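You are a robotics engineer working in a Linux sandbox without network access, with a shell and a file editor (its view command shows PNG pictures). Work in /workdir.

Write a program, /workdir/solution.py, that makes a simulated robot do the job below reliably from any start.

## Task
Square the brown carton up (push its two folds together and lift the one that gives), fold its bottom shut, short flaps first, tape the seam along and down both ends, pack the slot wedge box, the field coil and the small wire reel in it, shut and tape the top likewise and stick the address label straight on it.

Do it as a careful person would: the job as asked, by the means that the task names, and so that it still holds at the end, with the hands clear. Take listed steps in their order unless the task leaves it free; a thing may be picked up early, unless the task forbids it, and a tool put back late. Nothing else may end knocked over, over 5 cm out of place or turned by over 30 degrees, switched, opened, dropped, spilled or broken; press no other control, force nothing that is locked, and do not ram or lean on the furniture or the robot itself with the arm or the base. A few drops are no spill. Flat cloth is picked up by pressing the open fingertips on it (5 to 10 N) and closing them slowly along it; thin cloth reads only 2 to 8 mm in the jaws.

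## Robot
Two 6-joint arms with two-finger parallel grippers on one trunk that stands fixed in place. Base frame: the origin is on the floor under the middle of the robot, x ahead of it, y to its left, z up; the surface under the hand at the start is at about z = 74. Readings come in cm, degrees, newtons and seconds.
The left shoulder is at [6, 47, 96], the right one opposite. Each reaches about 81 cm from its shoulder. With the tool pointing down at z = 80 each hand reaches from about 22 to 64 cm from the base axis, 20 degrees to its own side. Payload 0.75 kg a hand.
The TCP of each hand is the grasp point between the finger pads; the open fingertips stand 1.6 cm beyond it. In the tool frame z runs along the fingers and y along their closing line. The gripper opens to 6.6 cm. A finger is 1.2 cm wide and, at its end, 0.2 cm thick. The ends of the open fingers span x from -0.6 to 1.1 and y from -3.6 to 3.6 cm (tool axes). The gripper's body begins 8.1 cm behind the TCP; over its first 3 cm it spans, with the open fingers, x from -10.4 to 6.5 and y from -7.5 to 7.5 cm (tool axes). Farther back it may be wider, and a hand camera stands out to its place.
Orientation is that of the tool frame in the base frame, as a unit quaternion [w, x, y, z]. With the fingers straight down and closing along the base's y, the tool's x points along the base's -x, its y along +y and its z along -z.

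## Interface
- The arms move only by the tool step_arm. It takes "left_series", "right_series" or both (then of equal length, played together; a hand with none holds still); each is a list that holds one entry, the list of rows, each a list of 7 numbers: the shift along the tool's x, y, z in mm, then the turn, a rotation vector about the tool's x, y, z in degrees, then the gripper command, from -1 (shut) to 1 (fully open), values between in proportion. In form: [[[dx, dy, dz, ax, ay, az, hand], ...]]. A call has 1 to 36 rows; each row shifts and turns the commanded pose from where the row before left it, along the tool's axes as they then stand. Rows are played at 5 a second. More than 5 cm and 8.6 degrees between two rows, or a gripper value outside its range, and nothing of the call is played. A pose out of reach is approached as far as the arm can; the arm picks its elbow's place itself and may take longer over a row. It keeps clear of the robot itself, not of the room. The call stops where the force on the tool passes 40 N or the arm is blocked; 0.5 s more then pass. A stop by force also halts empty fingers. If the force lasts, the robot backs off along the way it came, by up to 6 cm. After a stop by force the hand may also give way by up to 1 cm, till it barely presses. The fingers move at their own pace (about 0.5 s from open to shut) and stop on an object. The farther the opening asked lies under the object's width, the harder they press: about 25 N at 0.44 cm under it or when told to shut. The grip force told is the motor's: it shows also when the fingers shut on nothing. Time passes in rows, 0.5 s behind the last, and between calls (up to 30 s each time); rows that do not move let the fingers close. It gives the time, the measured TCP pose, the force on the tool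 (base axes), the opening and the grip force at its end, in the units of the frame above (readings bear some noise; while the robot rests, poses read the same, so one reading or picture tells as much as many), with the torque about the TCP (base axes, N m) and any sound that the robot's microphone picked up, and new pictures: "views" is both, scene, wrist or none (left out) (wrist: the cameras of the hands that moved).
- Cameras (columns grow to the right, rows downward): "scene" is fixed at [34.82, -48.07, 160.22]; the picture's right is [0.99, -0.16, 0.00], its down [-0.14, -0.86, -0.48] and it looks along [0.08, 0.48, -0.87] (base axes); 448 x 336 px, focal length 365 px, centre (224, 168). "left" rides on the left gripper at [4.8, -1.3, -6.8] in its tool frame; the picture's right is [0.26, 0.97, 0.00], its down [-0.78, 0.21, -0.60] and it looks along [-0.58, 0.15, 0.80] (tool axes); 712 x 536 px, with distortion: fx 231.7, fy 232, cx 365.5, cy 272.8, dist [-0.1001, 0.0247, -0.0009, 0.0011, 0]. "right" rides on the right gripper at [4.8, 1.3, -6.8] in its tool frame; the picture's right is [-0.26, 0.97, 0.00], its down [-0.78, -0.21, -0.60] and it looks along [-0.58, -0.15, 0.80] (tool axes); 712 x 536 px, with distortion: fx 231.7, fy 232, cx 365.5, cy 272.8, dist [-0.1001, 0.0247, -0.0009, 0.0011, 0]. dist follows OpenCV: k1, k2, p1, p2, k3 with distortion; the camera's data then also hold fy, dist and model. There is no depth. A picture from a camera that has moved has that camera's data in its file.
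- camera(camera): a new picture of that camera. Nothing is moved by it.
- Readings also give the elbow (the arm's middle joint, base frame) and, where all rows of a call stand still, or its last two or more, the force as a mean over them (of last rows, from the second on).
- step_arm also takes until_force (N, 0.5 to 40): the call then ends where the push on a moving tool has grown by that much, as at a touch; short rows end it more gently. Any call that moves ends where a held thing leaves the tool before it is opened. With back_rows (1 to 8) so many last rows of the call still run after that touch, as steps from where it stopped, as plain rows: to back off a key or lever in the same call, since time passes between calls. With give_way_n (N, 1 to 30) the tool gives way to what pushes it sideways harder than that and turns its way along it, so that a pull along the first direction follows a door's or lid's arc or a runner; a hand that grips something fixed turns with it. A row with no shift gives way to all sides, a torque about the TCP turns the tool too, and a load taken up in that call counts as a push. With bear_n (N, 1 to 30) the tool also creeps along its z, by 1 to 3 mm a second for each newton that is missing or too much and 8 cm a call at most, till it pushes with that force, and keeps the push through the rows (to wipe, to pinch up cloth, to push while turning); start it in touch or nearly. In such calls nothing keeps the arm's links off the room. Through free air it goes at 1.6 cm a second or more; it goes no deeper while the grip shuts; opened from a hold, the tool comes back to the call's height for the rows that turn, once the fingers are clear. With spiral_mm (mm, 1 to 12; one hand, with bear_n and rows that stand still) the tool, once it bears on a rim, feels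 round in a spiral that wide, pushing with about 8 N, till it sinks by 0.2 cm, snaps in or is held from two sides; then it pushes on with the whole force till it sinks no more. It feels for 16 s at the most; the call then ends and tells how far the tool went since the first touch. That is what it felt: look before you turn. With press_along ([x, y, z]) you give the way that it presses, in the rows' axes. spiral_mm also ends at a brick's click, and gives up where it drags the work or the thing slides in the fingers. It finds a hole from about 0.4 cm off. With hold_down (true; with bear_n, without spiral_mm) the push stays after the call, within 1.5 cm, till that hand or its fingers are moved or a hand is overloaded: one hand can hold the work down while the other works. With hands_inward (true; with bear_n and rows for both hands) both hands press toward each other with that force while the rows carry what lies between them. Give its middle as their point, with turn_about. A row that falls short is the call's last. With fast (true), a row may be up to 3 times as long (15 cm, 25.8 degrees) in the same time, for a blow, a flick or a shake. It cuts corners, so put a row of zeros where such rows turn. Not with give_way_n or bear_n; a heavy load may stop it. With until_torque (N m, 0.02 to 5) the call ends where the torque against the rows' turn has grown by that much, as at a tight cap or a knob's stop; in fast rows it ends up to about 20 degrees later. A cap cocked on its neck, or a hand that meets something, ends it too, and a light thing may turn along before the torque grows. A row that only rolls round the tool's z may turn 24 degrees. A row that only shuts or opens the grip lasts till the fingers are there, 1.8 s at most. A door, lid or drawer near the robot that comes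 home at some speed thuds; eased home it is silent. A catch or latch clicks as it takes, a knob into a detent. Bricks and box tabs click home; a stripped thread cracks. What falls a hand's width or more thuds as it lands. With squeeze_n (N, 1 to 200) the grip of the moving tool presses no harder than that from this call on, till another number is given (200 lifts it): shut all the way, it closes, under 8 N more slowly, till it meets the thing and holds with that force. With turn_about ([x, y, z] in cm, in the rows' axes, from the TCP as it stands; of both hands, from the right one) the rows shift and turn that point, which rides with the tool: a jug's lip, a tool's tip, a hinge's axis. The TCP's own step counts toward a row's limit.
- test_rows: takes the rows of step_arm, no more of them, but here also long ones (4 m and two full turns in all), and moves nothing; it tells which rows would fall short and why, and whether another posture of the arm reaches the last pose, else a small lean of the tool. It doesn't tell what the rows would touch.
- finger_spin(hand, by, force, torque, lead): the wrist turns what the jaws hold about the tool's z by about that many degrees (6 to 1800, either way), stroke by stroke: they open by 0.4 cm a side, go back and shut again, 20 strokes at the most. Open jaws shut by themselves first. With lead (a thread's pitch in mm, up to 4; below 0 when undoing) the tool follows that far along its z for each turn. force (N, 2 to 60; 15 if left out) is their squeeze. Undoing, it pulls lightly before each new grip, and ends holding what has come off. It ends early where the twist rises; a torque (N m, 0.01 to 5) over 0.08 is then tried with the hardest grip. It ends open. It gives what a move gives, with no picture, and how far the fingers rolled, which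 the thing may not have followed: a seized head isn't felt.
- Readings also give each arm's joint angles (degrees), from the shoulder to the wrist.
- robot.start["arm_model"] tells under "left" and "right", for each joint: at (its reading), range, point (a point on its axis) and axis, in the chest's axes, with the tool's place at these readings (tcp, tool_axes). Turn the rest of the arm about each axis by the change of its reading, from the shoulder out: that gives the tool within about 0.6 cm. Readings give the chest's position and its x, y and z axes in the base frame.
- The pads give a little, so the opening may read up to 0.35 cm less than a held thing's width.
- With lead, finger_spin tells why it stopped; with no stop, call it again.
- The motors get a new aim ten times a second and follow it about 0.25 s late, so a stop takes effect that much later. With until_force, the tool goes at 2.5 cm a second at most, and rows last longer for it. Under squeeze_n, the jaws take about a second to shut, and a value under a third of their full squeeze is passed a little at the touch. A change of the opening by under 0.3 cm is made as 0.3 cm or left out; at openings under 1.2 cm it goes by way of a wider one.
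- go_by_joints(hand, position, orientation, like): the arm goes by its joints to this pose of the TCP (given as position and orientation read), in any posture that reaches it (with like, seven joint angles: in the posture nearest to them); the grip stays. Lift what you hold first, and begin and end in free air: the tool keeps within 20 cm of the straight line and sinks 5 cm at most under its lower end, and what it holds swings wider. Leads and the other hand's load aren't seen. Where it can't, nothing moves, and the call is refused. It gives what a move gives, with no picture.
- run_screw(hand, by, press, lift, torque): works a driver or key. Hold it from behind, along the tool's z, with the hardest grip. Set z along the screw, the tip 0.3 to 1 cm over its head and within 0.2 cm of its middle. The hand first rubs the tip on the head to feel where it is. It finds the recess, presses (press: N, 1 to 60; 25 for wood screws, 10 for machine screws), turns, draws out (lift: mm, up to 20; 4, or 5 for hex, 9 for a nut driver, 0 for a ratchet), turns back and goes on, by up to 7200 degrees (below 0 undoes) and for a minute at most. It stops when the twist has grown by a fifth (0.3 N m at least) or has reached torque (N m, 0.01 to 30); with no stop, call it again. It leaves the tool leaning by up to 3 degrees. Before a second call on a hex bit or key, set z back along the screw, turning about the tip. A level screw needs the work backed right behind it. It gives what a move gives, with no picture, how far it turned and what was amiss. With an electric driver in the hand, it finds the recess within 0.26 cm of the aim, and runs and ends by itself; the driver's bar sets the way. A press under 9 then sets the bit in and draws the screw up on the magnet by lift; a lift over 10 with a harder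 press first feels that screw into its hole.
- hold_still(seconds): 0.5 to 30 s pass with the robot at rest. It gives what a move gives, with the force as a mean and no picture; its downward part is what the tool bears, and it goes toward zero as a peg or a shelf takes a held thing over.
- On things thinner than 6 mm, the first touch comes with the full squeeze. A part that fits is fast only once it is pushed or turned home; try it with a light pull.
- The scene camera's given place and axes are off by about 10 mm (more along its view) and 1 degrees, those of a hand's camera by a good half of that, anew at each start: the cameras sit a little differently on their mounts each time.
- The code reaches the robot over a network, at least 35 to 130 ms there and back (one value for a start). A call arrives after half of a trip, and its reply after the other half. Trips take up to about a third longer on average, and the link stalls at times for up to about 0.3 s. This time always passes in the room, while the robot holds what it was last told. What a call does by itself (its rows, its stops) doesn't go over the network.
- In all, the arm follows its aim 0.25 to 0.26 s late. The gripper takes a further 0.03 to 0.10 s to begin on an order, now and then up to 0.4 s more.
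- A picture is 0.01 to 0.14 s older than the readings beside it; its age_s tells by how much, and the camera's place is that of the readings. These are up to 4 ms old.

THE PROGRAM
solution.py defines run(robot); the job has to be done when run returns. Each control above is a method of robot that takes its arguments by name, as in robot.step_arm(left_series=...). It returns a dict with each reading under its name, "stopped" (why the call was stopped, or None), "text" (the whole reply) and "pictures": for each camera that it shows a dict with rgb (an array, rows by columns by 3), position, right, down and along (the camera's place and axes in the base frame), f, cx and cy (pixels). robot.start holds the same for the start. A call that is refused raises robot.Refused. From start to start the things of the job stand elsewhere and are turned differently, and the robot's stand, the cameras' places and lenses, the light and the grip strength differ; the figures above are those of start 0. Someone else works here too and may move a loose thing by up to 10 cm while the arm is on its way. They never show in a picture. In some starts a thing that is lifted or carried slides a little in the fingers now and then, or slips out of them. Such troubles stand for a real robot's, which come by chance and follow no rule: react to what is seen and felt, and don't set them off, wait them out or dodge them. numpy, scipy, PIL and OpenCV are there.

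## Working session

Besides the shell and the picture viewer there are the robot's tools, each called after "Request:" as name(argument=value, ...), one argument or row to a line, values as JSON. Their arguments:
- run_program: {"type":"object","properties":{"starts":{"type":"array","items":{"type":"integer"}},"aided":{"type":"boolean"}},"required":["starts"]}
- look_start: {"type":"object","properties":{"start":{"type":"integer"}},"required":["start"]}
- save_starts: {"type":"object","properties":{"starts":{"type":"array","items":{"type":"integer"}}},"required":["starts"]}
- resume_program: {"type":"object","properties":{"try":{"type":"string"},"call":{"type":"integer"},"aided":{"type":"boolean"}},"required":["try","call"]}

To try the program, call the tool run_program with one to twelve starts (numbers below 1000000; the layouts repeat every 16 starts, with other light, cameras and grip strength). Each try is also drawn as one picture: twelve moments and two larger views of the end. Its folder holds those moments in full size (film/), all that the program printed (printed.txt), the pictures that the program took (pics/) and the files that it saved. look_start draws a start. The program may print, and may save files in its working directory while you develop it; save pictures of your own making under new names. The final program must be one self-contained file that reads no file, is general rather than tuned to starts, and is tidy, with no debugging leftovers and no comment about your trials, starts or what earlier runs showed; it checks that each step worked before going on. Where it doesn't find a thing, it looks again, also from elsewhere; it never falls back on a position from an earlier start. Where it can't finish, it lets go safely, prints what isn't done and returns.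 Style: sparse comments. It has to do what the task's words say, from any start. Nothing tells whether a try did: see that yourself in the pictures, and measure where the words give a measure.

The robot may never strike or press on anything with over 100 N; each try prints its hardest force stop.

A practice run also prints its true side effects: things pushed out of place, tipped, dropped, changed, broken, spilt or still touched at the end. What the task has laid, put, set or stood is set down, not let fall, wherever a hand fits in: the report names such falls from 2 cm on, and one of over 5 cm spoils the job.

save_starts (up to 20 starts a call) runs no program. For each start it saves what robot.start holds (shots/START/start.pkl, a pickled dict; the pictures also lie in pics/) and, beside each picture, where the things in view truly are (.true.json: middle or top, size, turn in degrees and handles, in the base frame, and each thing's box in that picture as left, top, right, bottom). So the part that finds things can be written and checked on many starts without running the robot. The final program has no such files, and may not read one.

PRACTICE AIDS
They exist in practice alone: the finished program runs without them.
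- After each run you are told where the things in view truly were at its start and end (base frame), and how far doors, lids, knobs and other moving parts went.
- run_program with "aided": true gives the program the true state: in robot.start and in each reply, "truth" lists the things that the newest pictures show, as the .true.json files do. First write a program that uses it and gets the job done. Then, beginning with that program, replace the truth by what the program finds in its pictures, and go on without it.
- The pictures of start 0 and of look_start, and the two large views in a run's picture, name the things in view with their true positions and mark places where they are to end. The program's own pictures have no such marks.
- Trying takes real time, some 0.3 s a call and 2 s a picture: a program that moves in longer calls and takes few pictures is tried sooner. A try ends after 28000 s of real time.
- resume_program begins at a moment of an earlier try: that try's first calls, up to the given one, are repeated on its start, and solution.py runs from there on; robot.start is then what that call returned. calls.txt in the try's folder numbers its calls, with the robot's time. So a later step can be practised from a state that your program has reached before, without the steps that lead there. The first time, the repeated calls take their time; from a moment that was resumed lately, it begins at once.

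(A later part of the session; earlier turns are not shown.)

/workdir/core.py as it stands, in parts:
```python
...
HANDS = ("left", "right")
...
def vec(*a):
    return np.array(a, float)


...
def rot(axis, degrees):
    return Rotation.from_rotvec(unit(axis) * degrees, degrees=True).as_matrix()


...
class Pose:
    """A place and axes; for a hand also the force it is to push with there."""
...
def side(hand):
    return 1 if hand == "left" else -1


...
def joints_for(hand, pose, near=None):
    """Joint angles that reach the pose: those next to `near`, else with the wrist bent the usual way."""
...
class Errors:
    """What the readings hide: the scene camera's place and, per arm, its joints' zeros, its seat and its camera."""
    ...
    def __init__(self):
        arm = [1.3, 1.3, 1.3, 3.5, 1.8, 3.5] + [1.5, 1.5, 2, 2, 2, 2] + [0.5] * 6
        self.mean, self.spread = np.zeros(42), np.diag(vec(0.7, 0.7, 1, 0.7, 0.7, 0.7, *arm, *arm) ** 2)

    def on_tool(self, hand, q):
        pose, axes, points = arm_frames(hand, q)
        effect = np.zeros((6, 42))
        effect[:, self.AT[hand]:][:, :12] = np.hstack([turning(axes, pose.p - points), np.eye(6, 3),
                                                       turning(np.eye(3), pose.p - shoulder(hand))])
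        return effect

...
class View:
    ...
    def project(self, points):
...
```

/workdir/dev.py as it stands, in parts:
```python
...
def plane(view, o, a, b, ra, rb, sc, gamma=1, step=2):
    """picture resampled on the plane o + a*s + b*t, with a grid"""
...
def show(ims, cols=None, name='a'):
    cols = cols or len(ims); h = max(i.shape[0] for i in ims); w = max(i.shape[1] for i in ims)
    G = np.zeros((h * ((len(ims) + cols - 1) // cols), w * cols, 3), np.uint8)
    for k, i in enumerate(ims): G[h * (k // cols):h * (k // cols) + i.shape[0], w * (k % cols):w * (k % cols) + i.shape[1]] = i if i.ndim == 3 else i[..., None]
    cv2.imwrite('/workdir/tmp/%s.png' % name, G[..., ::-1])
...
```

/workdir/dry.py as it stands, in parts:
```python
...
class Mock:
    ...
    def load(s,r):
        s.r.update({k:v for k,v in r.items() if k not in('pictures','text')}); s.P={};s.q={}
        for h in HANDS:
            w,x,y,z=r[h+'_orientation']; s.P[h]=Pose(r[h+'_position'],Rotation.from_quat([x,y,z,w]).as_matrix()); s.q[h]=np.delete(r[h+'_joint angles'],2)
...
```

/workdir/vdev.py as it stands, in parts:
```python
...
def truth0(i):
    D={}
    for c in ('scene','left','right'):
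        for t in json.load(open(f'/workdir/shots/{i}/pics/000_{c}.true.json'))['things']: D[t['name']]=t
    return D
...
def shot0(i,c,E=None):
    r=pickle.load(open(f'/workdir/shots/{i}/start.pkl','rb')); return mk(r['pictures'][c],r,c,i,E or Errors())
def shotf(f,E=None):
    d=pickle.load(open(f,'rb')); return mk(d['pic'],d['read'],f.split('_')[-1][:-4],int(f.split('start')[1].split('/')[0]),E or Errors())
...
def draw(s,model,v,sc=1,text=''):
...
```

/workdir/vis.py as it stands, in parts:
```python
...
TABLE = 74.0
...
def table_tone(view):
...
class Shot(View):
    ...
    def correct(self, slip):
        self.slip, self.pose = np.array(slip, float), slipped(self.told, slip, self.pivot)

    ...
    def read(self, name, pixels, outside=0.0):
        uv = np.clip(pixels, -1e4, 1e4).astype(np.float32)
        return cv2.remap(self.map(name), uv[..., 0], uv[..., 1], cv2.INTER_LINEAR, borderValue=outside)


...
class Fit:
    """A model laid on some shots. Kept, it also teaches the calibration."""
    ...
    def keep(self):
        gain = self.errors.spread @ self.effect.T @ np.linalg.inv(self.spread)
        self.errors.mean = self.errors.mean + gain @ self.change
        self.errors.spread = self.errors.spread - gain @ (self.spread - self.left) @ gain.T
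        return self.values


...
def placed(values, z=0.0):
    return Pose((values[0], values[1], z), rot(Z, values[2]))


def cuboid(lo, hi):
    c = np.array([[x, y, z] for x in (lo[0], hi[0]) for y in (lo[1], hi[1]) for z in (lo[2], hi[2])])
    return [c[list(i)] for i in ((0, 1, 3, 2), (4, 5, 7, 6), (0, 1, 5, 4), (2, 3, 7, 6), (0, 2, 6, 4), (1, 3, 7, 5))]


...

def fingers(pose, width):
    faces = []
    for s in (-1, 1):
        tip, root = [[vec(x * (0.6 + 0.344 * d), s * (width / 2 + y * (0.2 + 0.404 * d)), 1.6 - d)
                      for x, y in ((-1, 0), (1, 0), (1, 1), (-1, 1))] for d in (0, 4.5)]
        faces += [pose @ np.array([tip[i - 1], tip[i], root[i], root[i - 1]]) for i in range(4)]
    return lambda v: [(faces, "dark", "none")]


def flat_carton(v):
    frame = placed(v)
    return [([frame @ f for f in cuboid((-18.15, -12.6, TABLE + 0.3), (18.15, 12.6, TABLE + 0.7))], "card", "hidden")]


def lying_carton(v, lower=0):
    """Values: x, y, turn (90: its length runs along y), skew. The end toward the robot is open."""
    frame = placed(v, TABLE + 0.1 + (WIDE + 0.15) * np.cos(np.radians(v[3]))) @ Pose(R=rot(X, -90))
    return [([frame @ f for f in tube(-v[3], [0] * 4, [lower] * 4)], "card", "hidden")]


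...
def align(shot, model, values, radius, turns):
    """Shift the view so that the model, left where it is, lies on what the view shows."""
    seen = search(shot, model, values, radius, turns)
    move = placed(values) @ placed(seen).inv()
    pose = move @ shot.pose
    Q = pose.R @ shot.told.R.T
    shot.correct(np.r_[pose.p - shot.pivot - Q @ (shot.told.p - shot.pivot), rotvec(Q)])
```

View /workdir/tmp/a.png

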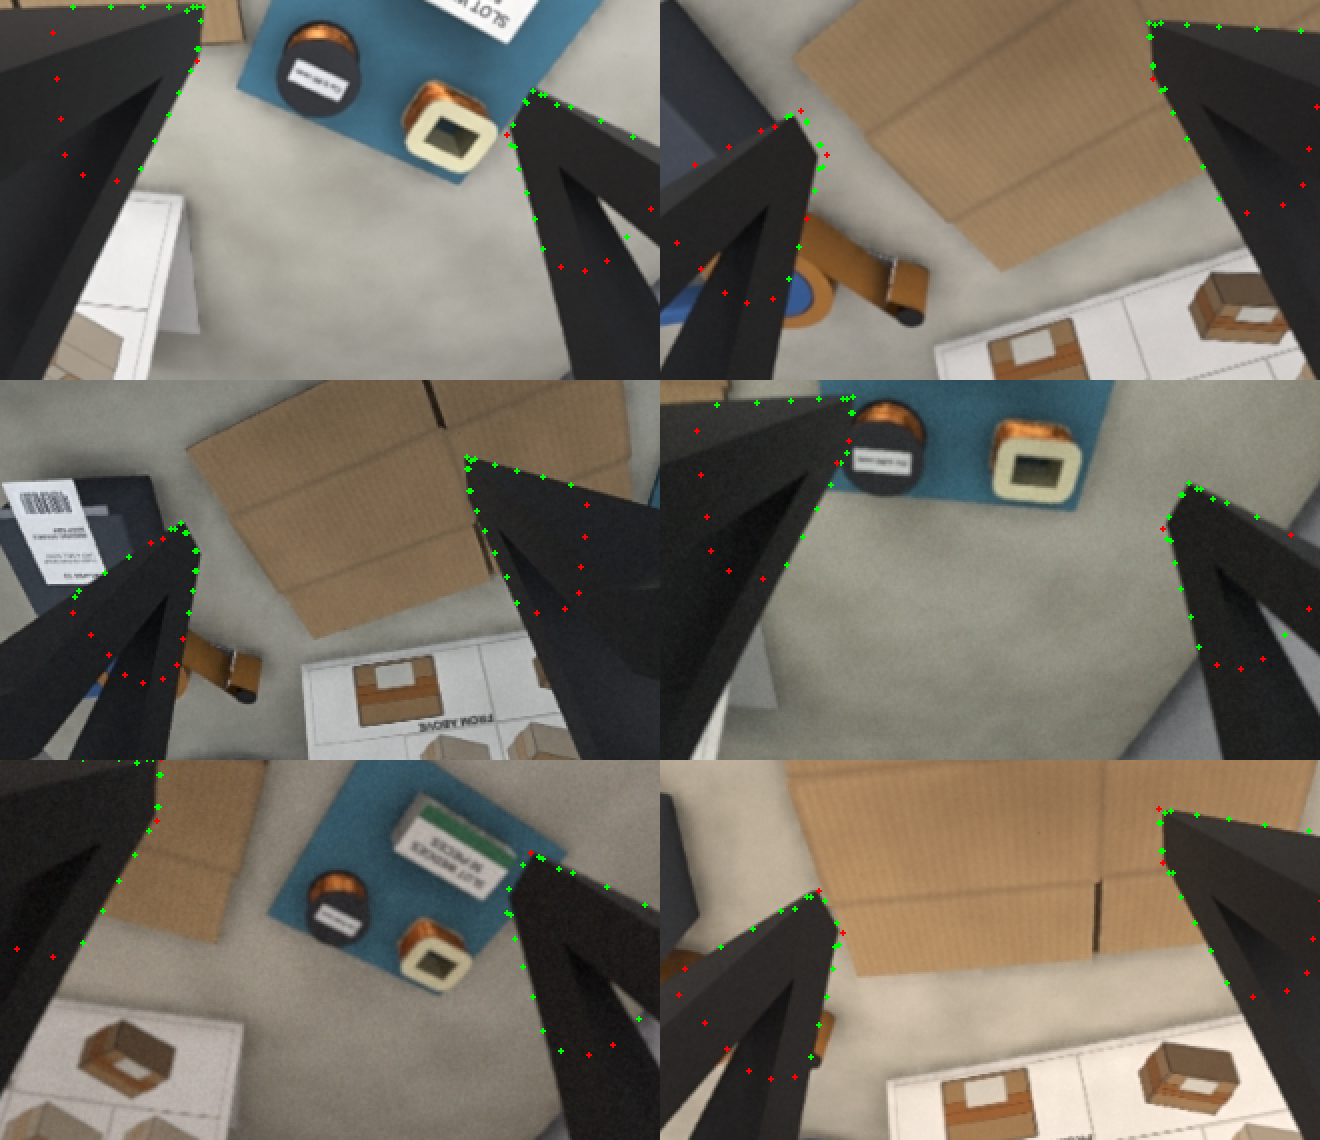

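```bash
cd /workdir && python3 - <<'EOF'
s=open('vis.py').read()
a=s.index('def fingers('); b=s.index('def flat_carton')
s=s[:a]+'''def fingers(pose, width):
    faces = []
    for s in (-1, 1):
        tip, root = [[vec(0.3 + x * (0.56 + 0.23 * d), s * (width / 2 + y * d), 1.6 - d)
                      for x, y in ((-1, 0.06), (1, 0.06), (1, 0.39), (-1, 0.39))] for d in (0.01, 3)]
        faces += [pose @ np.array([tip[i - 1], tip[i], root[i], root[i - 1]]) for i in range(4)]
    return lambda v: [(faces, "dark", "none")]


'''+s[b:]
open('vis.py','w').write(s)
EOF
cat > t1.py <<'EOF'
from vdev import *
import copy
np.set_printoptions(precision=1)
def fing(E,s):
    t=copy.copy(s); t.effect=s.mount; t.play=vec(.1,.1,.15,.1,.1,.1); t.correct(t.effect@E.mean)
    f=Fit(E,[t],fingers(s.hand,s.reads[s.cam+'_gripper_width']),np.zeros(1),[0],reach=1.5); f.keep(); return f
for st in (4,8,10):
    E=Errors(); F=sorted(glob.glob(f'runs/069_start{st}/p*.pkl')); t=truth0(st)['brown carton']; u=rot(Z,t['yaw'])@X; c=vec(*t['centre'])+7.5*u; v=vec(c[0],c[1],t['yaw']+180)
    S=[shotf(f,E) for f in F[:-1]]
    for h in HANDS:
        for s in [s for s in S if s.cam==h][:3]: f=fing(E,s)
        print(h,E.mean[E.AT[h]+12:][:3])
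    L=[s for s in S if s.cam=='left']; R=[s for s in S if s.cam=='right']
    for s in [S[0]]+[x for p in zip(L,R) for x in p]:
        s.correct(s.effect@E.mean)
        if np.sqrt(np.trace(s.effect@E.spread@s.effect.T))>3: align(s,flat_carton,v,6,range(-8,9,4))
        f=Fit(E,[s],flat_carton,v,[0,0,0],reach=1.5)
        if st==8 or f.grade<.85: print(st,s.cam[0],'%.2f'%f.grade,f.count,'%.0f'%f.surprise,f.change)
        s.ch=f.change
        if f.grade>.85 and f.count>40: f.keep()
    print('rms later',np.round(np.sqrt((np.array([s.ch for s in L[3:]+R[3:]])**2).mean(0))*100)); print(E.mean[:6],E.mean[6:24],E.mean[24:],sep='\n')
EOF
python3 t1.py
```

```text
Traceback (most recent call last):
  File "/workdir/t1.py", line 9, in <module>
    S=[shotf(f,E) for f in F[:-1]]
       ~~~~~^^^^^
  File "/workdir/vdev.py", line 25, in shotf
    d=pickle.load(open(f,'rb')); return mk(d['pic'],d['read'],f.split('_')[-1][:-4],int(f.split('start')[1].split('/')[0]),E or Errors())
                                        ~~^^^^^^^^^^^^^^^^^^^^^^^^^^^^^^^^^^^^^^^^^^^^^^^^^^^^^^^^^^^^^^^^^^^^^^^^^^^^^^^^^^^^^^^^^^^^^^^
  File "/workdir/vdev.py", line 15, in mk
    P=None if c=='scene' else readpose(r,c)
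                              ~~~~~~~~^^^^^
  File "/workdir/dev.py", line 69, in readpose
    w, x, y, z = r[h + '_orientation']; return Pose(r[h + '_position'], Rotation.from_quat([x, y, z, w]).as_matrix())
                 ~^^^^^^^^^^^^^^^^^^^^
KeyError: 'left_orientation'
```

```bash
cd /workdir && sed -i 's/S=\[shotf(f,E) for f in F\[:-1\]\]/S=[shot0(st,c,E) for c in ("scene","left","right")]+[shotf(f,E) for f in F[3:-1]]/' t1.py && python3 t1.py
```

```text
left [ 0.5 -0.  -0.1]
right [ 0.2  0.1 -0.7]
rms later [12. 19. 16. 30. 35. 21.]
[-0.2 -1.1  1.4  0.   0.6 -1.1]
[ 0.2  0.5 -0.3 -3.7  2.3  1.1  1.2 -1.   2.5  1.6  2.1 -0.4  0.7 -0.1 -0.3  0.1  0.2 -0.2]
[-0.8 -1.4  0.5  4.1 -1.8 -3.1 -1.3 -1.  -1.9  2.3  1.6 -1.8  0.1  0.3 -0.9  0.6  0.2  0.2]
left [-0.6 -0.3  0.4]
right [ 0.2 -0.4 -0.5]
8 s 0.94 686 5 [ 0.8 -1.2  0.1 -0.3  0.5 -0.1]
8 l 0.96 106 2 [ 0.3  1.   0.5  3.7 -1.9 -3.6]
8 r 0.98 616 2 [ 0.7 -0.1  0.3 -1.6 -3.3 -2.9]
8 l 0.97 708 8 [ 0.4 -0.6 -0.   1.4  1.1  1.6]
8 r 0.98 742 4 [-1.   0.7  0.8  2.2  0.2  1.5]
8 l 0.92 388 10 [ 0.2 -0.3  0.2  0.6  1.6  0.6]
8 r 0.97 682 7 [-0.2 -0.6 -0.7  0.8 -0.3  0.2]
8 l 0.88 608 6 [-0.5  0.  -0.3  0.3 -0.3  0.3]
8 r 0.98 558 4 [ 0.1 -0.3 -0.1  0.3  0.4  0.3]
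8 l 0.96 602 2 [ 0.  -0.2  0.2 -0.5  0.   0.2]
8 r 0.98 548 3 [-0.  -0.3 -0.  -0.1  0.2  0.1]
8 l 0.98 702 5 [0.1 0.3 0.1 0.5 0.2 0.1]
8 r 0.96 514 4 [ 0.1  0.2 -0.1 -0.1 -0.6 -0.2]
8 l 0.99 684 2 [-0.   0.2  0.2  0.   0.2 -0. ]
8 r 0.98 536 2 [ 0.2 -0.1 -0.1  0.2 -0.2 -0.2]
8 l 0.98 780 1 [ 0.   0.1 -0.   0.2  0.1  0.1]
8 r 0.99 670 5 [ 0.2 -0.1  0.1 -0.  -0.2  0.9]
8 l 0.98 634 3 [-0.1  0.1  0.   0.4  0.4 -0.4]
8 r 0.99 678 1 [-0.  -0.1 -0.   0.2  0.2  0. ]
8 l 0.98 604 4 [-0.1 -0.3 -0.   0.4  0.3  0.2]
8 r 0.98 682 1 [-0.   0.  -0.1  0.2 -0.2  0.2]
8 l 0.99 536 3 [-0.  -0.3 -0.1  0.1  0.2  0.3]
8 r 0.97 580 3 [ 0.1 -0.1  0.   0.3  0.6  0.2]
8 l 0.98 654 1 [ 0.  -0.1  0.1  0.3  0.2  0.1]
8 r 0.99 562 3 [-0.2 -0.   0.  -0.3 -0.1 -0.2]
8 l 0.99 602 5 [ 0.1 -0.3  0.   0.1  0.7  0.2]
8 r 0.98 606 2 [-0.1 -0.   0.1 -0.2  0.2 -0. ]
8 l 0.99 554 2 [-0.1 -0.1  0.1 -0.3  0.2  0.2]
8 r 0.98 616 1 [ 0.   0.   0.1  0.2 -0.3 -0.2]
8 l 0.94 408 3 [ 0.   0.3  0.1 -0.4  0.2  0.4]
8 r 0.98 670 1 [-0.  -0.   0.1  0.1  0.  -0.1]
8 l 1.00 448 2 [-0.   0.  -0.1 -0.1  0.3  0.4]
8 r 0.95 642 3 [-0.2  0.1  0.1 -0.1 -0.1 -0. ]
8 l 1.00 450 1 [-0.  -0.1 -0.  -0.   0.3  0.3]
8 r 0.99 522 1 [-0.1 -0.  -0.1 -0.2 -0.2 -0.1]
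rms later [13. 17. 11. 27. 30. 27.]
[ 0.8 -1.2  0.1 -0.3  0.5 -0.1]
[ 0.3 -0.5 -0.  -4.6  0.6 -0.3  0.7 -0.7  2.3  1.5  2.4 -0.7 -0.6 -0.5  0.2  0.1  0.3 -0.2]
[ 0.4 -0.5 -0.4 -5.4 -0.7  4.1 -0.4 -0.5 -0.9  1.4  1.9  0.9  0.3 -0.4 -0.7  0.3 -0.5  0.2]
left [ 0.1 -0.  -0.7]
right [0.3 0.2 0.2]
rms later [13. 16. 12. 20. 29. 22.]
[-0.6 -0.8 -1.   0.9  0.9 -0.4]
[-0.1 -0.6 -0.1 -0.2 -0.5 -2.1  0.3 -0.3  1.8  1.2  2.4  0.2  0.3 -0.1 -0.8 -0.1 -0.8 -0.3]
[-0.2 -0.3 -0.3 -1.1 -0.  -7.4 -0.4 -0.  -1.2  2.1  1.8 -0.5  0.4  0.3  0.1 -0.1 -0.4  0.2]
```

```bash
cd /workdir && python3 - <<'EOF'
from vdev import *
for i in (8,4):
  for k,t in truth0(i).items():
    if i==8 or 'carton' in k: print({a:b for a,b in t.items() if a not in('box','pixels')})
EOF
```

```text
{'name': 'brown carton', 'centre': [46.4, 6.7, 74.2], 'size': [21.0, 10.1, 0.4], 'yaw': -86.0, 'tilt': 0, 'foot_top_z': [74.0, 74.3]}
{'name': 'slot wedge box', 'centre': [42.7, 32.4, 76.1], 'size': [8.5, 4.2, 3.0], 'yaw': -86.0, 'tilt': 0, 'foot_top_z': [74.6, 77.6]}
{'name': 'brown carton inside', 'top': [42.0, 6.4, 81.8], 'size': [19.8, 13.8], 'yaw': -86.0}
{'name': 'field coil', 'centre': [51.3, 37.8, 76.2], 'size': [5.2, 4.2, 3.2], 'yaw': -86.0, 'tilt': 0, 'foot_top_z': [74.6, 77.8]}
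{'name': 'small wire reel', 'centre': [52.0, 28.0, 76.5], 'size': [5.2, 5.2, 3.8], 'yaw': -86.0, 'tilt': 0, 'foot_top_z': [74.6, 78.4]}
{'name': 'address label', 'centre': [35.3, -33.2, 81.5], 'size': [6.0, 10.0, 0.0], 'yaw': -82.0, 'tilt': 0, 'foot_top_z': [81.4, 81.6]}
{'name': 'packing board', 'centre': [47.5, 32.7, 74.3], 'size': [19.0, 18.0, 0.6], 'yaw': -86.0, 'tilt': 0, 'foot_top_z': [74.0, 74.6]}
{'name': 'brown carton back bottom flap', 'centre': [38.6, -8.8, 75.1], 'handles': [[35.9, -12.4, 75.1]], 'moves': 'turns', 'axis': [0.07, -1.0, 0.0], 'pivot': [42.5, -8.6, 75.1], 'now': 0.0, 'shut_open': [90.0, 0.0]}
{'name': 'brown carton back wall', 'centre': [47.5, -8.2, 75.1], 'moves': 'turns', 'axis': [-1.0, -0.07, 0.0], 'pivot': [48.2, -18.7, 74.9], 'now': 178.0, 'shut_open': [90.0, 0.0]}
{'name': 'brown carton front bottom flap', 'centre': [37.6, 6.1, 74.2], 'handles': [[34.4, 9.3, 74.2]], 'moves': 'turns', 'axis': [-0.07, 1.0, 0.0], 'pivot': [41.4, 6.4, 74.2], 'now': 0.0, 'shut_open': [90.0, 0.0]}
{'name': 'brown carton left bottom flap', 'centre': [37.8, 9.2, 74.8], 'handles': [[35.0, 6.5, 74.9]], 'moves': 'turns', 'axis': [0.07, -1.0, 0.03], 'pivot': [41.6, 9.4, 74.8], 'now': 0.0, 'shut_open': [90.0, 0.0]}
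{'name': 'brown carton left wall', 'centre': [46.2, 9.8, 74.8], 'moves': 'turns', 'axis': [-1.0, -0.07, 0.0], 'pivot': [46.8, 2.3, 74.9], 'now': 2.0, 'shut_open': [90.0, 0.0]}
{'name': 'label feeder', 'centre': [38.6, -32.7, 77.7], 'size': [12.0, 11.8, 7.5], 'yaw': -82.0, 'tilt': 0, 'foot_top_z': [74.0, 81.5]}
{'name': 'brown carton back top flap', 'centre': [56.4, -7.6, 75.1], 'handles': [[59.3, -7.4, 75.1]], 'moves': 'turns', 'axis': [-0.07, 1.0, 0.0], 'pivot': [52.6, -7.8, 75.1], 'now': 0.0, 'shut_open': [90.0, 0.0]}
{'name': 'brown carton left top flap', 'centre': [54.7, 10.4, 74.8], 'handles': [[57.7, 10.6, 74.8]], 'moves': 'turns', 'axis': [-0.07, 1.0, -0.03], 'pivot': [50.9, 10.1, 74.8], 'now': 0.0, 'shut_open': [90.0, 0.0]}
{'name': 'brown carton front top flap', 'centre': [55.3, 7.4, 74.2], 'handles': [[58.3, 7.6, 74.2]], 'moves': 'turns', 'axis': [0.07, -1.0, 0.0], 'pivot': [51.5, 7.1, 74.2], 'now': 0.0, 'shut_open': [90.0, 0.0]}
{'name': 'brown carton', 'centre': [42.6, 7.3, 74.2], 'size': [21.0, 10.1, 0.4], 'yaw': -97.0, 'tilt': 0, 'foot_top_z': [74.0, 74.3]}
{'name': 'brown carton inside', 'top': [38.2, 7.9, 81.8], 'size': [19.8, 13.8], 'yaw': -97.0}
{'name': 'brown carton back bottom flap', 'centre': [32.0, -6.5, 75.1], 'handles': [[28.6, -9.5, 75.1]], 'moves': 'turns', 'axis': [-0.12, -0.99, 0.0], 'pivot': [35.8, -7.0, 75.1], 'now': 0.0, 'shut_open': [90.0, 0.0]}
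{'name': 'brown carton back wall', 'centre': [40.8, -7.6, 75.1], 'moves': 'turns', 'axis': [-0.99, 0.12, 0.0], 'pivot': [39.6, -18.0, 74.9], 'now': 178.0, 'shut_open': [90.0, 0.0]}
{'name': 'brown carton left bottom flap', 'centre': [34.6, 11.3, 74.8], 'handles': [[31.3, 9.3, 74.9]], 'moves': 'turns', 'axis': [-0.12, -0.99, 0.03], 'pivot': [38.3, 10.9, 74.8], 'now': 0.0, 'shut_open': [90.0, 0.0]}
{'name': 'brown carton back top flap', 'centre': [49.6, -8.6, 75.1], 'handles': [[52.6, -9.0, 75.1]], 'moves': 'turns', 'axis': [0.12, 0.99, 0.0], 'pivot': [45.9, -8.2, 75.1], 'now': 0.0, 'shut_open': [90.0, 0.0]}
{'name': 'brown carton front bottom flap', 'centre': [33.8, 8.4, 74.2], 'handles': [[31.3, 12.1, 74.2]], 'moves': 'turns', 'axis': [0.12, 0.99, 0.0], 'pivot': [37.6, 7.9, 74.2], 'now': 0.0, 'shut_open': [90.0, 0.0]}
{'name': 'brown carton left wall', 'centre': [43.0, 10.3, 74.8], 'moves': 'turns', 'axis': [-0.99, 0.12, 0.0], 'pivot': [42.1, 2.9, 74.9], 'now': 2.0, 'shut_open': [90.0, 0.0]}
{'name': 'brown carton left top flap', 'centre': [51.4, 9.3, 74.8], 'handles': [[54.4, 8.9, 74.8]], 'moves': 'turns', 'axis': [0.12, 0.99, -0.03], 'pivot': [47.6, 9.7, 74.8], 'now': 0.0, 'shut_open': [90.0, 0.0]}
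{'name': 'brown carton front top flap', 'centre': [51.4, 6.3, 74.2], 'handles': [[54.4, 5.9, 74.2]], 'moves': 'turns', 'axis': [-0.12, -0.99, 0.0], 'pivot': [47.7, 6.7, 74.2], 'now': 0.0, 'shut_open': [90.0, 0.0]}
```

```bash
cd /workdir && python3 - <<'EOF'
from vdev import *
F=sorted(glob.glob('runs/069_start8/p*.pkl'))
S=[shotf(f) for f in F[3:-1]]
ims=[s.rgb[::-1,::-1] for s in [S[i] for i in (1,6,20,27)]]
show(ims,2)
EOF
```

```text
(no output)
```

View /workdir/tmp/a.png

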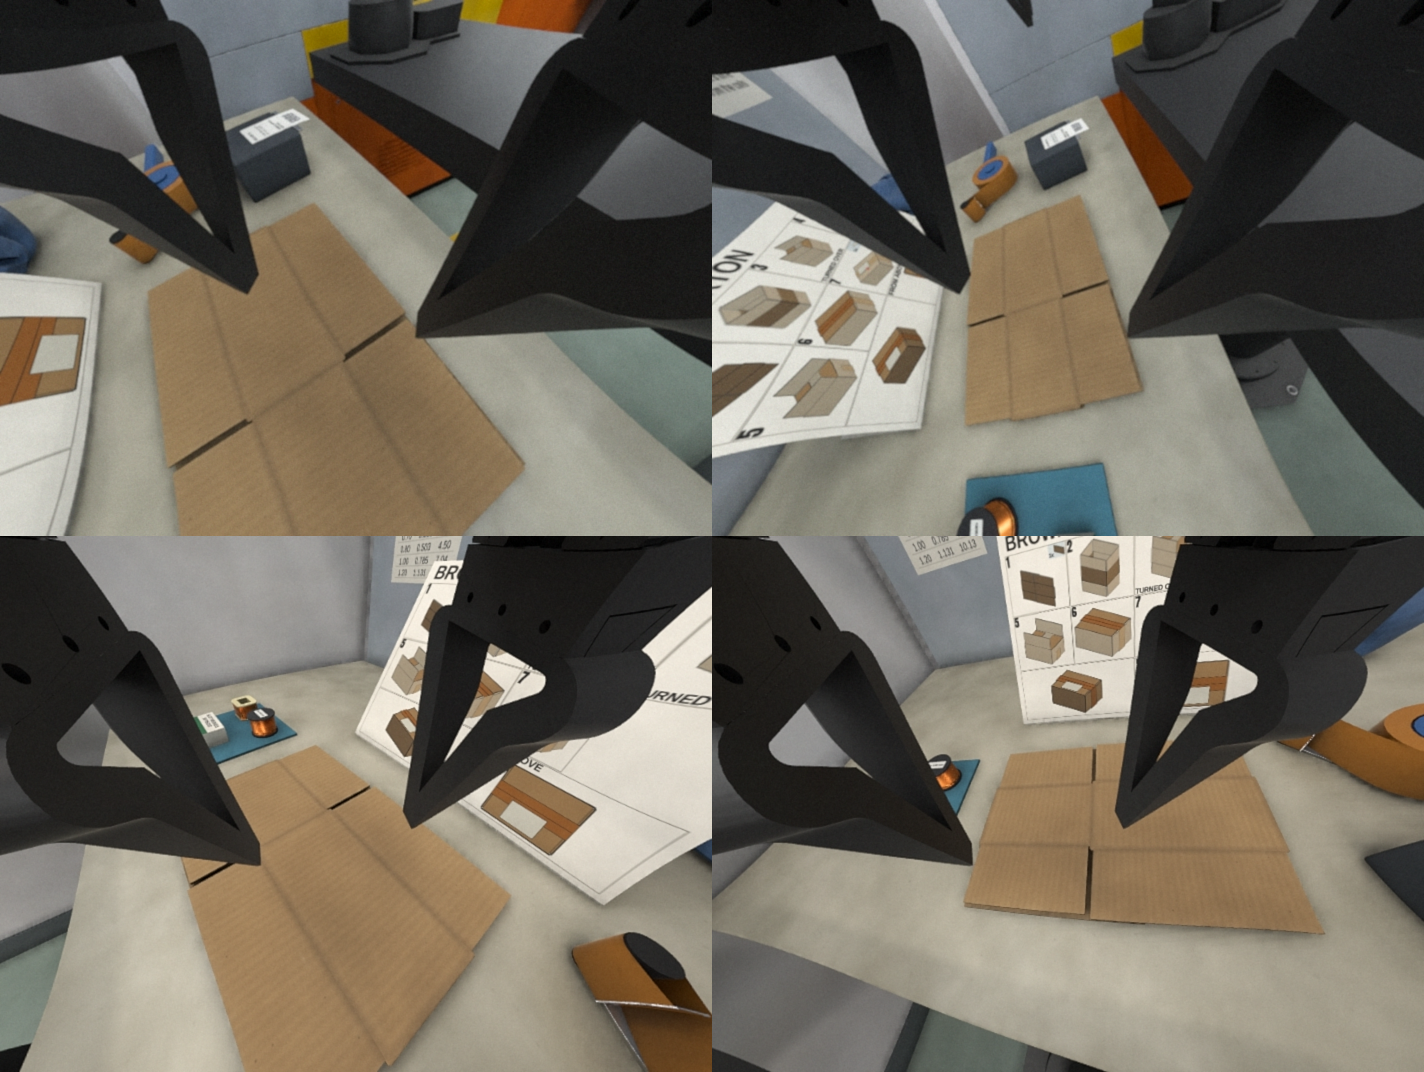

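```bash
cd /workdir && cat > t2.py <<'EOF'
from vdev import *
import copy
np.set_printoptions(precision=2)
def fing(E,s):
    t=copy.copy(s); t.effect=s.mount; t.play=vec(.1,.1,.15,.1,.1,.1); t.correct(t.effect@E.mean)
    f=Fit(E,[t],fingers(s.hand,s.reads[s.cam+'_gripper_width']),np.zeros(1),[0],reach=1.5); f.keep(); return f
def model(v):
    F=placed(v); L,a,b=v[6:9]
    faces=[F@np.array([[x0,-w,TABLE+z0],[x0,w,TABLE+z0],[x1,w,TABLE+z1],[x1,-w,TABLE+z1]]) for x0,x1,z0,z1,w in ((L,-3,.1,.1,a),(-3,-L,.1,.7,b),(L,3,.7,1.25,b),(3,-L,1.25,1.25,a))]
    G=placed(v[3:6])
    return [(faces,'card','hidden'),([G@f for f in cuboid((-v[9],-v[10],TABLE),(v[9],v[10],TABLE+.6))],'teal','hidden')]
for st in (4,8,10):
    E=Errors(); F=sorted(glob.glob(f'runs/069_start{st}/p*.pkl')); T=truth0(st); t=T['brown carton']; u=rot(Z,t['yaw'])@X; c=vec(*t['centre'])+7.5*u; b=T['packing board']
    v=vec(c[0],c[1],t['yaw']+180,*b['centre'][:2],b['yaw'],18.15,12.6,12.1,9.5,9)
    S=[shot0(st,c,E) for c in ("scene","left","right")]+[shotf(f,E) for f in F[3:-1]]
    for h in HANDS:
        for s in [s for s in S if s.cam==h][:3]: f=fing(E,s)
    E0=copy.deepcopy(E)
    L=[s for s in S if s.cam=='left']; R=[s for s in S if s.cam=='right']
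    for s in [S[0]]+[x for p in zip(L,R) for x in p]:
        s.correct(s.effect@E.mean)
        if np.sqrt(np.trace(s.effect@E.spread@s.effect.T))>3: align(s,model,v,6,range(-8,9,4))
        f=Fit(E,[s],model,v,[0]*11,reach=1.5); f.keep()
    f=Fit(E0,S,model,v,[.05,.05,.3,.05,.05,.3,1,1,1,1,1],reach=.8); print(f.keep()-v,f.grade,f.surprise); E=E0
    print(E.mean[:6],E.mean[6:24],E.mean[24:],sep='\n')
    for h in HANDS:
        q=joints_for(h,Pose((42,side(h)*18,76),DOWN)); print(h,E.on_tool(h,q)@E.mean)
show([draw(s,model,f.values) for s in [S[i] for i in (0,4,9,30)]],2)
EOF
time python3 t2.py
```

```text
[ 0.03  0.05 -0.08 -0.03 -0.04 -0.61 -0.16  0.1   0.23 -0.4  -0.36] 0.8882133751716023 49.92976020286604
[-0.   -1.23  1.03 -0.37 -0.16  0.32]
[ 0.22  0.23 -0.13 -3.48  2.27  1.13  0.72  0.04  0.11 -0.38  0.58 -0.53  0.63 -0.04 -0.25  0.13  0.34 -0.2 ]
[-0.49  0.11 -0.29  4.49 -1.81 -1.92 -0.87 -0.59  0.67 -0.23  0.43 -1.16  0.21  0.15 -0.94  0.24  0.22  0.06]
left [ 0.1   0.64 -0.2   3.17  0.78 -1.89]
right [-0.31 -0.29  0.31  3.66  1.01 -2.66]
[ 0.02 -0.01 -0.31 -0.02  0.01 -0.18 -0.14  0.1   0.27 -0.4  -0.34] 0.9026189597934342 46.0605598744096
[ 0.11 -0.01 -0.14 -1.09 -0.04  0.4 ]
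[ 0.39  0.21 -0.24 -4.84  0.87 -0.08  0.31 -0.18  0.4  -0.42  0.76 -0.91 -0.59 -0.4   0.23  0.25  0.33 -0.14]
[ 0.5  -0.51 -0.29 -5.01 -0.98  4.77 -0.6   0.13  0.41 -1.01  0.34  1.17  0.23 -0.38 -0.59  0.09 -0.34  0.15]
left [ 0.02 -0.01  0.06  2.97 -0.88 -4.53]
right [-0.17  0.24  0.21 -2.85 -3.42  0.17]Traceback (most recent call last):
  File "/workdir/t2.py", line 13, in <module>
    E=Errors(); F=sorted(glob.glob(f'runs/069_start{st}/p*.pkl')); T=truth0(st); t=T['brown carton']; u=rot(Z,t['yaw'])@X; c=vec(*t['centre'])+7.5*u; b=T['packing board']
                                                                                                                                                        ~^^^^^^^^^^^^^^^^^
KeyError: 'packing board'

real	0m5.505s
user	0m7.038s
sys	0m0.546s
```

View /workdir/tmp/a.png

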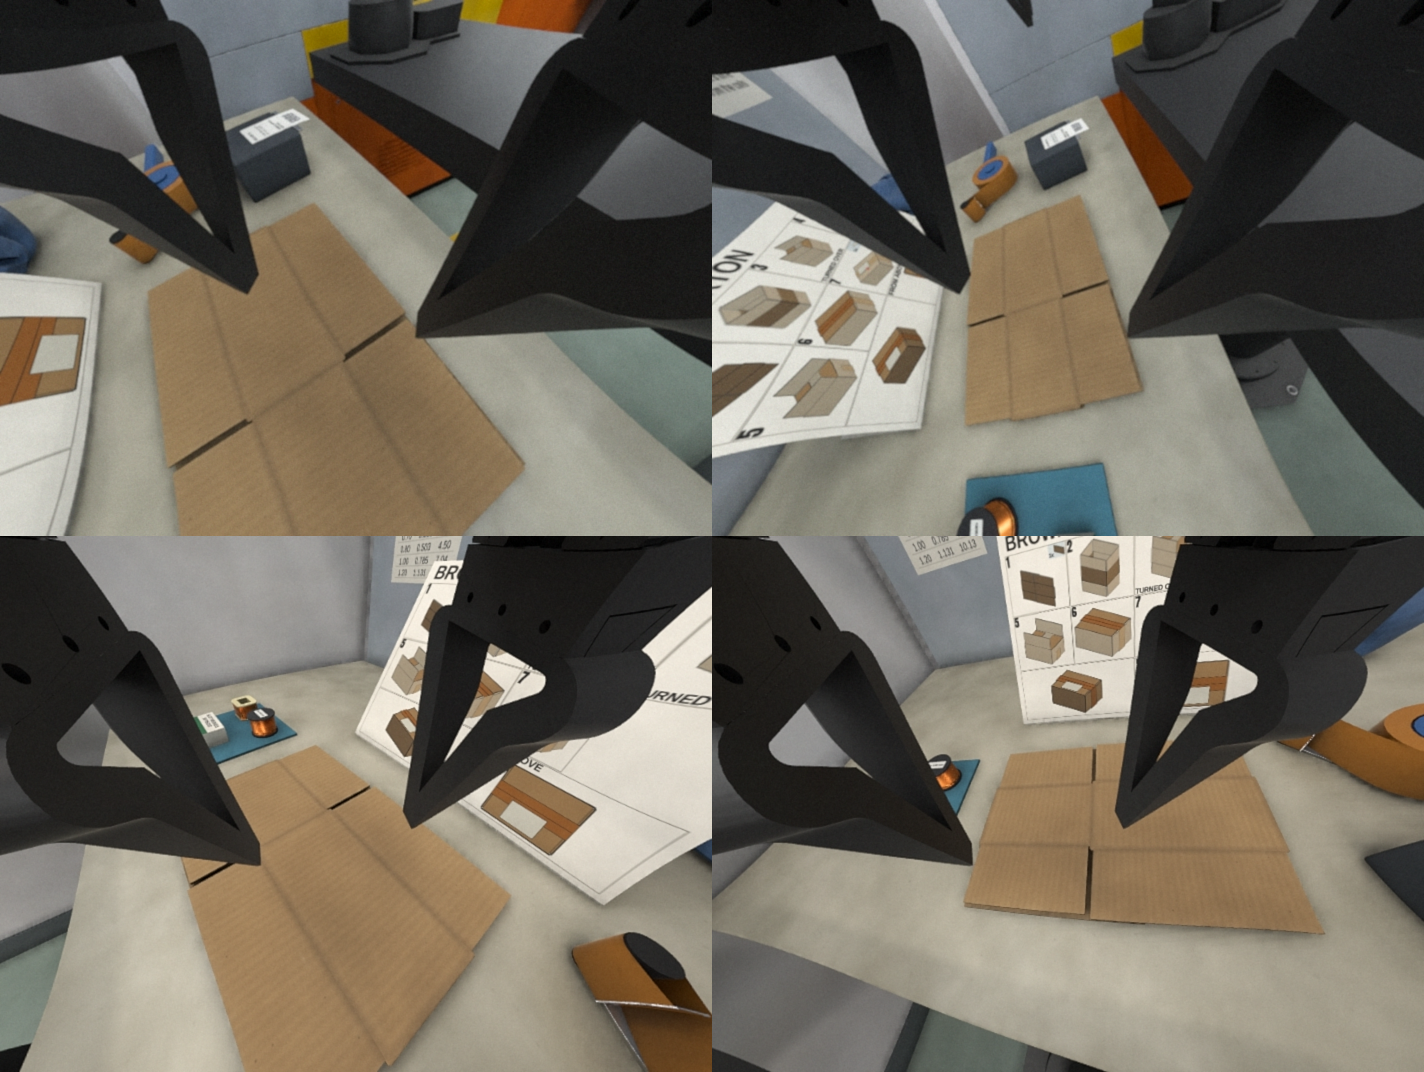

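```bash
cd /workdir && python3 - <<'EOF'
s=open('vis.py').read()
a=s.index('def flat_carton'); b=s.index('def lying_carton')
s=s[:a]+'''def flat_carton(v):
    """Its x runs from the right fold to the left one."""
    panels = ((18, -3, 0.1, 0.1, 12.7), (-3, -18, 0.1, 0.7, 12.35), (18, 3, 0.7, 1.25, 12.35), (3, -18, 1.25, 1.25, 12.7))
    return [([placed(v, TABLE) @ [[a, -w, low], [a, w, low], [b, w, high], [b, -w, high]]
              for a, b, low, high, w in panels], "card", "hidden")]


'''+s[b:]
open('vis.py','w').write(s)
c=open('core.py').read()
c=c.replace('[1.3, 1.3, 1.3, 3.5, 1.8, 3.5] + [1.5, 1.5, 2, 2, 2, 2] + [0.5] * 6','[0.7, 0.7, 0.7, 4, 2, 4] + [0.5, 0.5, 0.4, 0.6, 0.6, 0.8] + [0.5] * 6')
open('core.py','w').write(c)
EOF
cat > t3.py <<'EOF'
from vdev import *
import copy
def fing(E,s):
    t=copy.copy(s); t.effect=s.mount; t.play=vec(.1,.1,.15,.1,.1,.1); t.correct(t.effect@E.mean)
    f=Fit(E,[t],fingers(s.hand,s.reads[s.cam+'_gripper_width']),np.zeros(1),[0],reach=1.5); f.keep(); return f
def flat0(st):
    t=truth0(st)['brown carton']; u=rot(Z,t['yaw'])@X; c=vec(*t['centre'])+7.5*u; return vec(c[0],c[1],t['yaw']+180)
def calib(st):
    E=Errors(); F=sorted(glob.glob(f'runs/069_start{st}/p*.pkl')); v=flat0(st)
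    S=[shot0(st,c,E) for c in ("scene","left","right")]+[shotf(f,E) for f in F[3:-1]]
    for s in S[1:3]: fing(E,s)
    for s in S:
        s.correct(s.effect@E.mean)
        if np.sqrt(np.trace(s.effect@E.spread@s.effect.T))>3: align(s,flat_carton,v,6,range(-8,9,4))
        f=Fit(E,[s],flat_carton,v,[0]*3,reach=1.5)
        if f.grade>.8: f.keep()
    return E
if __name__=='__main__':
    for st in (4,8,10):
        E=calib(st); pickle.dump(E,open(f'tmp/E{st}.pkl','wb')); print(E.mean[:6],E.mean[6:24],E.mean[24:],sep='\n')
EOF
python3 t3.py; ls runs/041*/p*right* runs/061*/p*left* runs/062*/p*right* runs/065*/p* | tr '\n' ' '
python3 - <<'EOF'
from vdev import *
E=pickle.load(open('tmp/E8.pkl','rb'))
ims=[shotf(f,E).rgb[::-1,::-1] for f in sorted(glob.glob('runs/041*/p*right*'))[:2]+sorted(glob.glob('runs/061*/p*left*'))[0:7:3]+sorted(glob.glob('runs/062*/p*right*'))[-1:]]
show([cv2.resize(i,None,fx=.75,fy=.75) for i in ims],3)
EOF
```

```text
[-0.1 -0.4  0.6 -0.2  0.2 -0.6]
[ 0.3  0.2 -0.3 -3.4  2.3  1.2  0.5 -0.1  0.1 -0.1  0.4 -0.4  0.6 -0.  -0.3  0.1  0.4 -0.1]
[-0.7 -0.2  0.1  4.6 -1.8 -2.  -0.7 -0.6  0.3 -0.1  0.2 -0.9  0.3  0.1 -1.   0.2  0.1  0.1]
[ 0.2 -0.4 -0.2 -0.9  0.   0.5]
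[ 0.4 -0.  -0.3 -4.6  1.  -0.1  0.1 -0.3  0.  -0.2  0.6 -0.6 -0.6 -0.4  0.1  0.1  0.3 -0.1]
[ 0.9 -0.  -0.3 -4.9 -1.   4.6 -0.3 -0.1  0.2 -0.5  0.1  1.1  0.3 -0.4 -0.7  0.1 -0.5  0.2]
[-0.7  0.5  0.3 -0.2  0.5 -0.1]
[-0.  -0.  -0.  -0.  -0.6 -1.6 -0.1  0.3  0.1 -0.4  0.5  0.   0.3 -0.2 -0.8 -0.1 -0.7 -0.1]
[ 0.1  0.2 -0.4 -0.7 -0.1 -6.4 -0.2  0.4  0.3 -0.1  0.2  0.1  0.4  0.2  0.  -0.4 -0.3 -0.1]
runs/041_start8/p131_right.pkl runs/041_start8/p133_right.pkl runs/061_start8/p234_left.pkl runs/061_start8/p240_left.pkl runs/061_start8/p245_left.pkl runs/061_start8/p252_left.pkl runs/061_start8/p258_left.pkl runs/061_start8/p263_left.pkl runs/061_start8/p269_left.pkl runs/062_start8/p318_right.pkl runs/062_start8/p321_right.pkl runs/065_start8/p326_scene.pkl runs/065_start8/p327_right.pkl runs/065_start8/p329_scene.pkl runs/065_start8/p330_right.pkl runs/065_start8/p332_scene.pkl runs/065_start8/p333_right.pkl runs/065_start8/p335_scene.pkl runs/065_start8/p336_right.pkl runs/065_start8/p338_scene.pkl runs/065_start8/p339_right.pkl runs/065_start8/p341_scene.pkl runs/065_start8/p342_right.pkl runs/065_start8/p345_scene.pkl runs/065_start8/p346_right.pkl runs/065_start8/p347_left.pkl runs/065_start8/printed.txt  runs/065_start8/pics: 380_right.json 380_right.png 385_scene.json 385_scene.png 386_right.json 386_right.png 388_scene.json 388_scene.png 389_right.json 389_right.png 391_scene.json 391_scene.png 392_right.json 392_right.png 394_scene.json 394_scene.png 395_right.json 395_right.png 397_scene.json 397_scene.png 398_right.json 398_right.png 400_scene.json 400_scene.png 401_right.json 401_right.png 404_scene.json 404_scene.png 405_right.json 405_right.png 406_left.json 406_left.png 
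```

View /workdir/tmp/a.png

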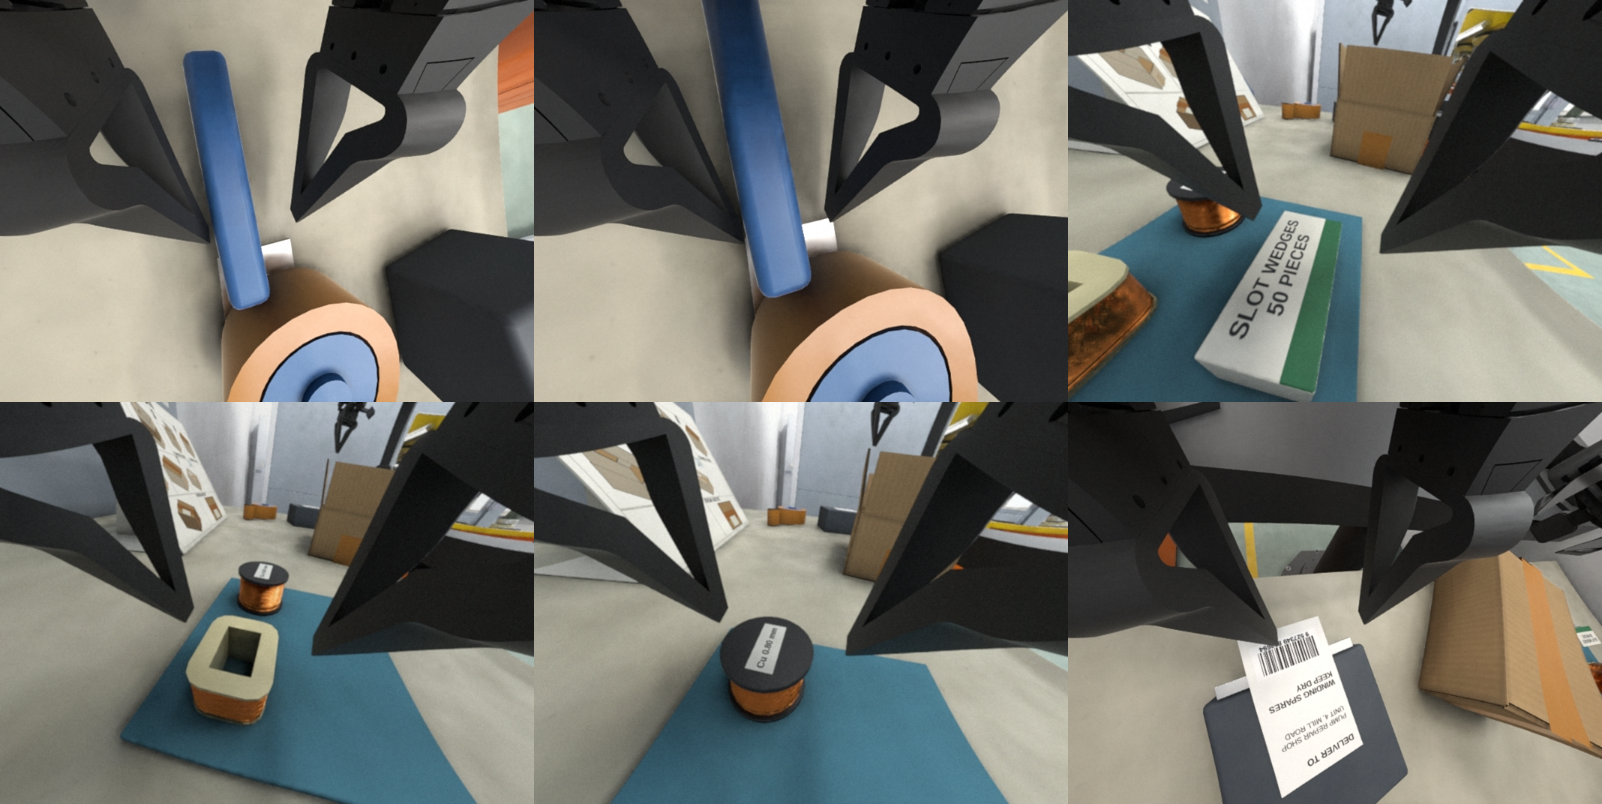

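```bash
cd /workdir && python3 - <<'EOF'
from vdev import *
np.set_printoptions(precision=2)
from collections import defaultdict
D=defaultdict(list)
def pl(t,z): return Pose((*t['centre'][:2],z),rot(Z,t['yaw']))
rect={}
for st in (4,8,10):
    E=pickle.load(open(f'tmp/E{st}.pkl','rb')); F=sorted(glob.glob(f'runs/069_start{st}/p*.pkl'))
    S=[shotf(f,E) for f in F[3:]]; T={}
    for s in S: T.update(s.truth)
    if st==8: S+=[shotf(f,E) for f in glob.glob('runs/041*/p13[13]*right*')+glob.glob('runs/061*/p234*left*')+glob.glob('runs/062*/p*right*')]
    G=pl(T['blue tape gun'],76.5); print(T['blue tape gun'])
    pts={'label':pl(T['address label'],81.5)@vec(2.4,0,0),'label2':pl(T['address label'],81.5)@vec(-2.5,-3.5,0),'feedtop':pl(T['label feeder'],81.5)@vec(4.5,2,0),'wedge':pl(T['slot wedge box'],77.6)@vec(-3.6,.8,0),'green':pl(T['slot wedge box'],77.6)@vec(0,-1.6,0),
     'cream':pl(T['field coil'],77.8)@vec(2,0,0),'reel':pl(T['small wire reel'],78.4)@vec(0,1.7,0),'teal':pl(T['packing board'],74.6)@vec(7,-6.5,0),'roll':G@vec(4.3,5.4,2.8),'hub':G@vec(4.3,3.2,2.8),'handle':G@vec(-9,-1.67,1)}
    for s in S:
        tt=table_tone(s)-s.white
        for k,p in pts.items():
            u=s.project(p); d=(s.pose.inv()@p)
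            if d[2]>3 and np.all(u>5) and np.all(u<vec(*s.rgb.shape[1::-1])-5) and (s.cam=='scene' or u[1]<230 or 300<u[0]<420):
                D[k].append(s.tone[int(u[1]+.5),int(u[0]+.5)]-vec(0,0,tt[2]))
        D['table'].append(tt)
for k,v in D.items(): v=np.array(v); print(k,len(v),*[np.nanpercentile(v[:,i],[15,50,85]) for i in range(3)])
E=pickle.load(open('tmp/E8.pkl','rb')); T=truth0(8); ims=[]
G=Pose((56.9,-39.2,76.5),rot(Z,92))
for f,z in (('runs/041*/p131*',1.6),('runs/041*/p131*',2.8)):
    s=shotf(glob.glob(f)[0],E); ims.append(plane(s,G@vec(0,0,z),G.R[:,0],-G.R[:,1],(-18,18),(-9,9),20))
F=sorted(glob.glob('runs/069_start8/p*.pkl'))
s=shotf(F[-1],E); ims.append(plane(s,G@vec(0,0,2.8),G.R[:,0],-G.R[:,1],(-18,18),(-9,9),20))
s=shot0(8,'right',E); ims.append(plane(s,G@vec(0,0,2.8),G.R[:,0],-G.R[:,1],(-18,18),(-9,9),20))
show(ims,2)
EOF
```

```text
{'name': 'blue tape gun', 'centre': [56.9, -40.5, 76.9], 'size': [30.7, 12.5, 5.8], 'yaw': 108.0, 'tilt': 0, 'foot_top_z': [74.0, 79.8], 'handles': [[61.5, -48.9, 76.9]]}
{'name': 'blue tape gun', 'centre': [56.9, -39.2, 76.9], 'size': [30.7, 12.5, 5.8], 'yaw': 92.0, 'tilt': 0, 'foot_top_z': [74.0, 79.8], 'handles': [[58.9, -48.5, 76.9]]}
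{'name': 'blue tape gun', 'centre': [57.3, -39.9, 76.9], 'size': [30.7, 12.5, 5.8], 'yaw': 82.0, 'tilt': 0, 'foot_top_z': [74.0, 79.8], 'handles': [[57.7, -49.4, 76.9]]}
green 29 [-0.37 -0.36 -0.31] [0.31 0.38 0.4 ] [-0.63 -0.6  -0.55]
teal 47 [-0.71 -0.7  -0.69] [0.11 0.13 0.13] [-0.46 -0.41 -0.37]
table 104 [-0.  0.  0.] [-0.  0.  0.] [-0.    0.05  0.11]
label 26 [-0.13 -0.11 -0.1 ] [-0.03 -0.03 -0.03] [0.11 0.31 0.41]
label2 27 [-0.14 -0.09 -0.03] [-0.03 -0.02 -0.01] [-0.06  0.13  0.36]
feedtop 19 [-0.25 -0.23 -0.19] [-0.04 -0.04 -0.03] [-0.72 -0.68 -0.63]
roll 30 [0.72 0.81 0.92] [0.03 0.07 0.11] [-0.45 -0.39 -0.32]
hub 29 [-0.99 -0.87 -0.55] [-0.06 -0.04 -0.01] [-0.54 -0.48 -0.38]
reel 34 [-0.18 -0.16 -0.14] [-0.05 -0.04 -0.03] [-1.06 -1.02 -0.97]
wedge 21 [-0.08 -0.07 -0.06] [-0.02 -0.02 -0.02] [0.11 0.21 0.34]
cream 20 [0.11 0.13 0.15] [0.04 0.05 0.06] [-0.04  0.17  0.24]
handle 19 [-0.91 -0.88 -0.5 ] [-0.05 -0.03 -0.02] [-0.69 -0.53 -0.44]
```

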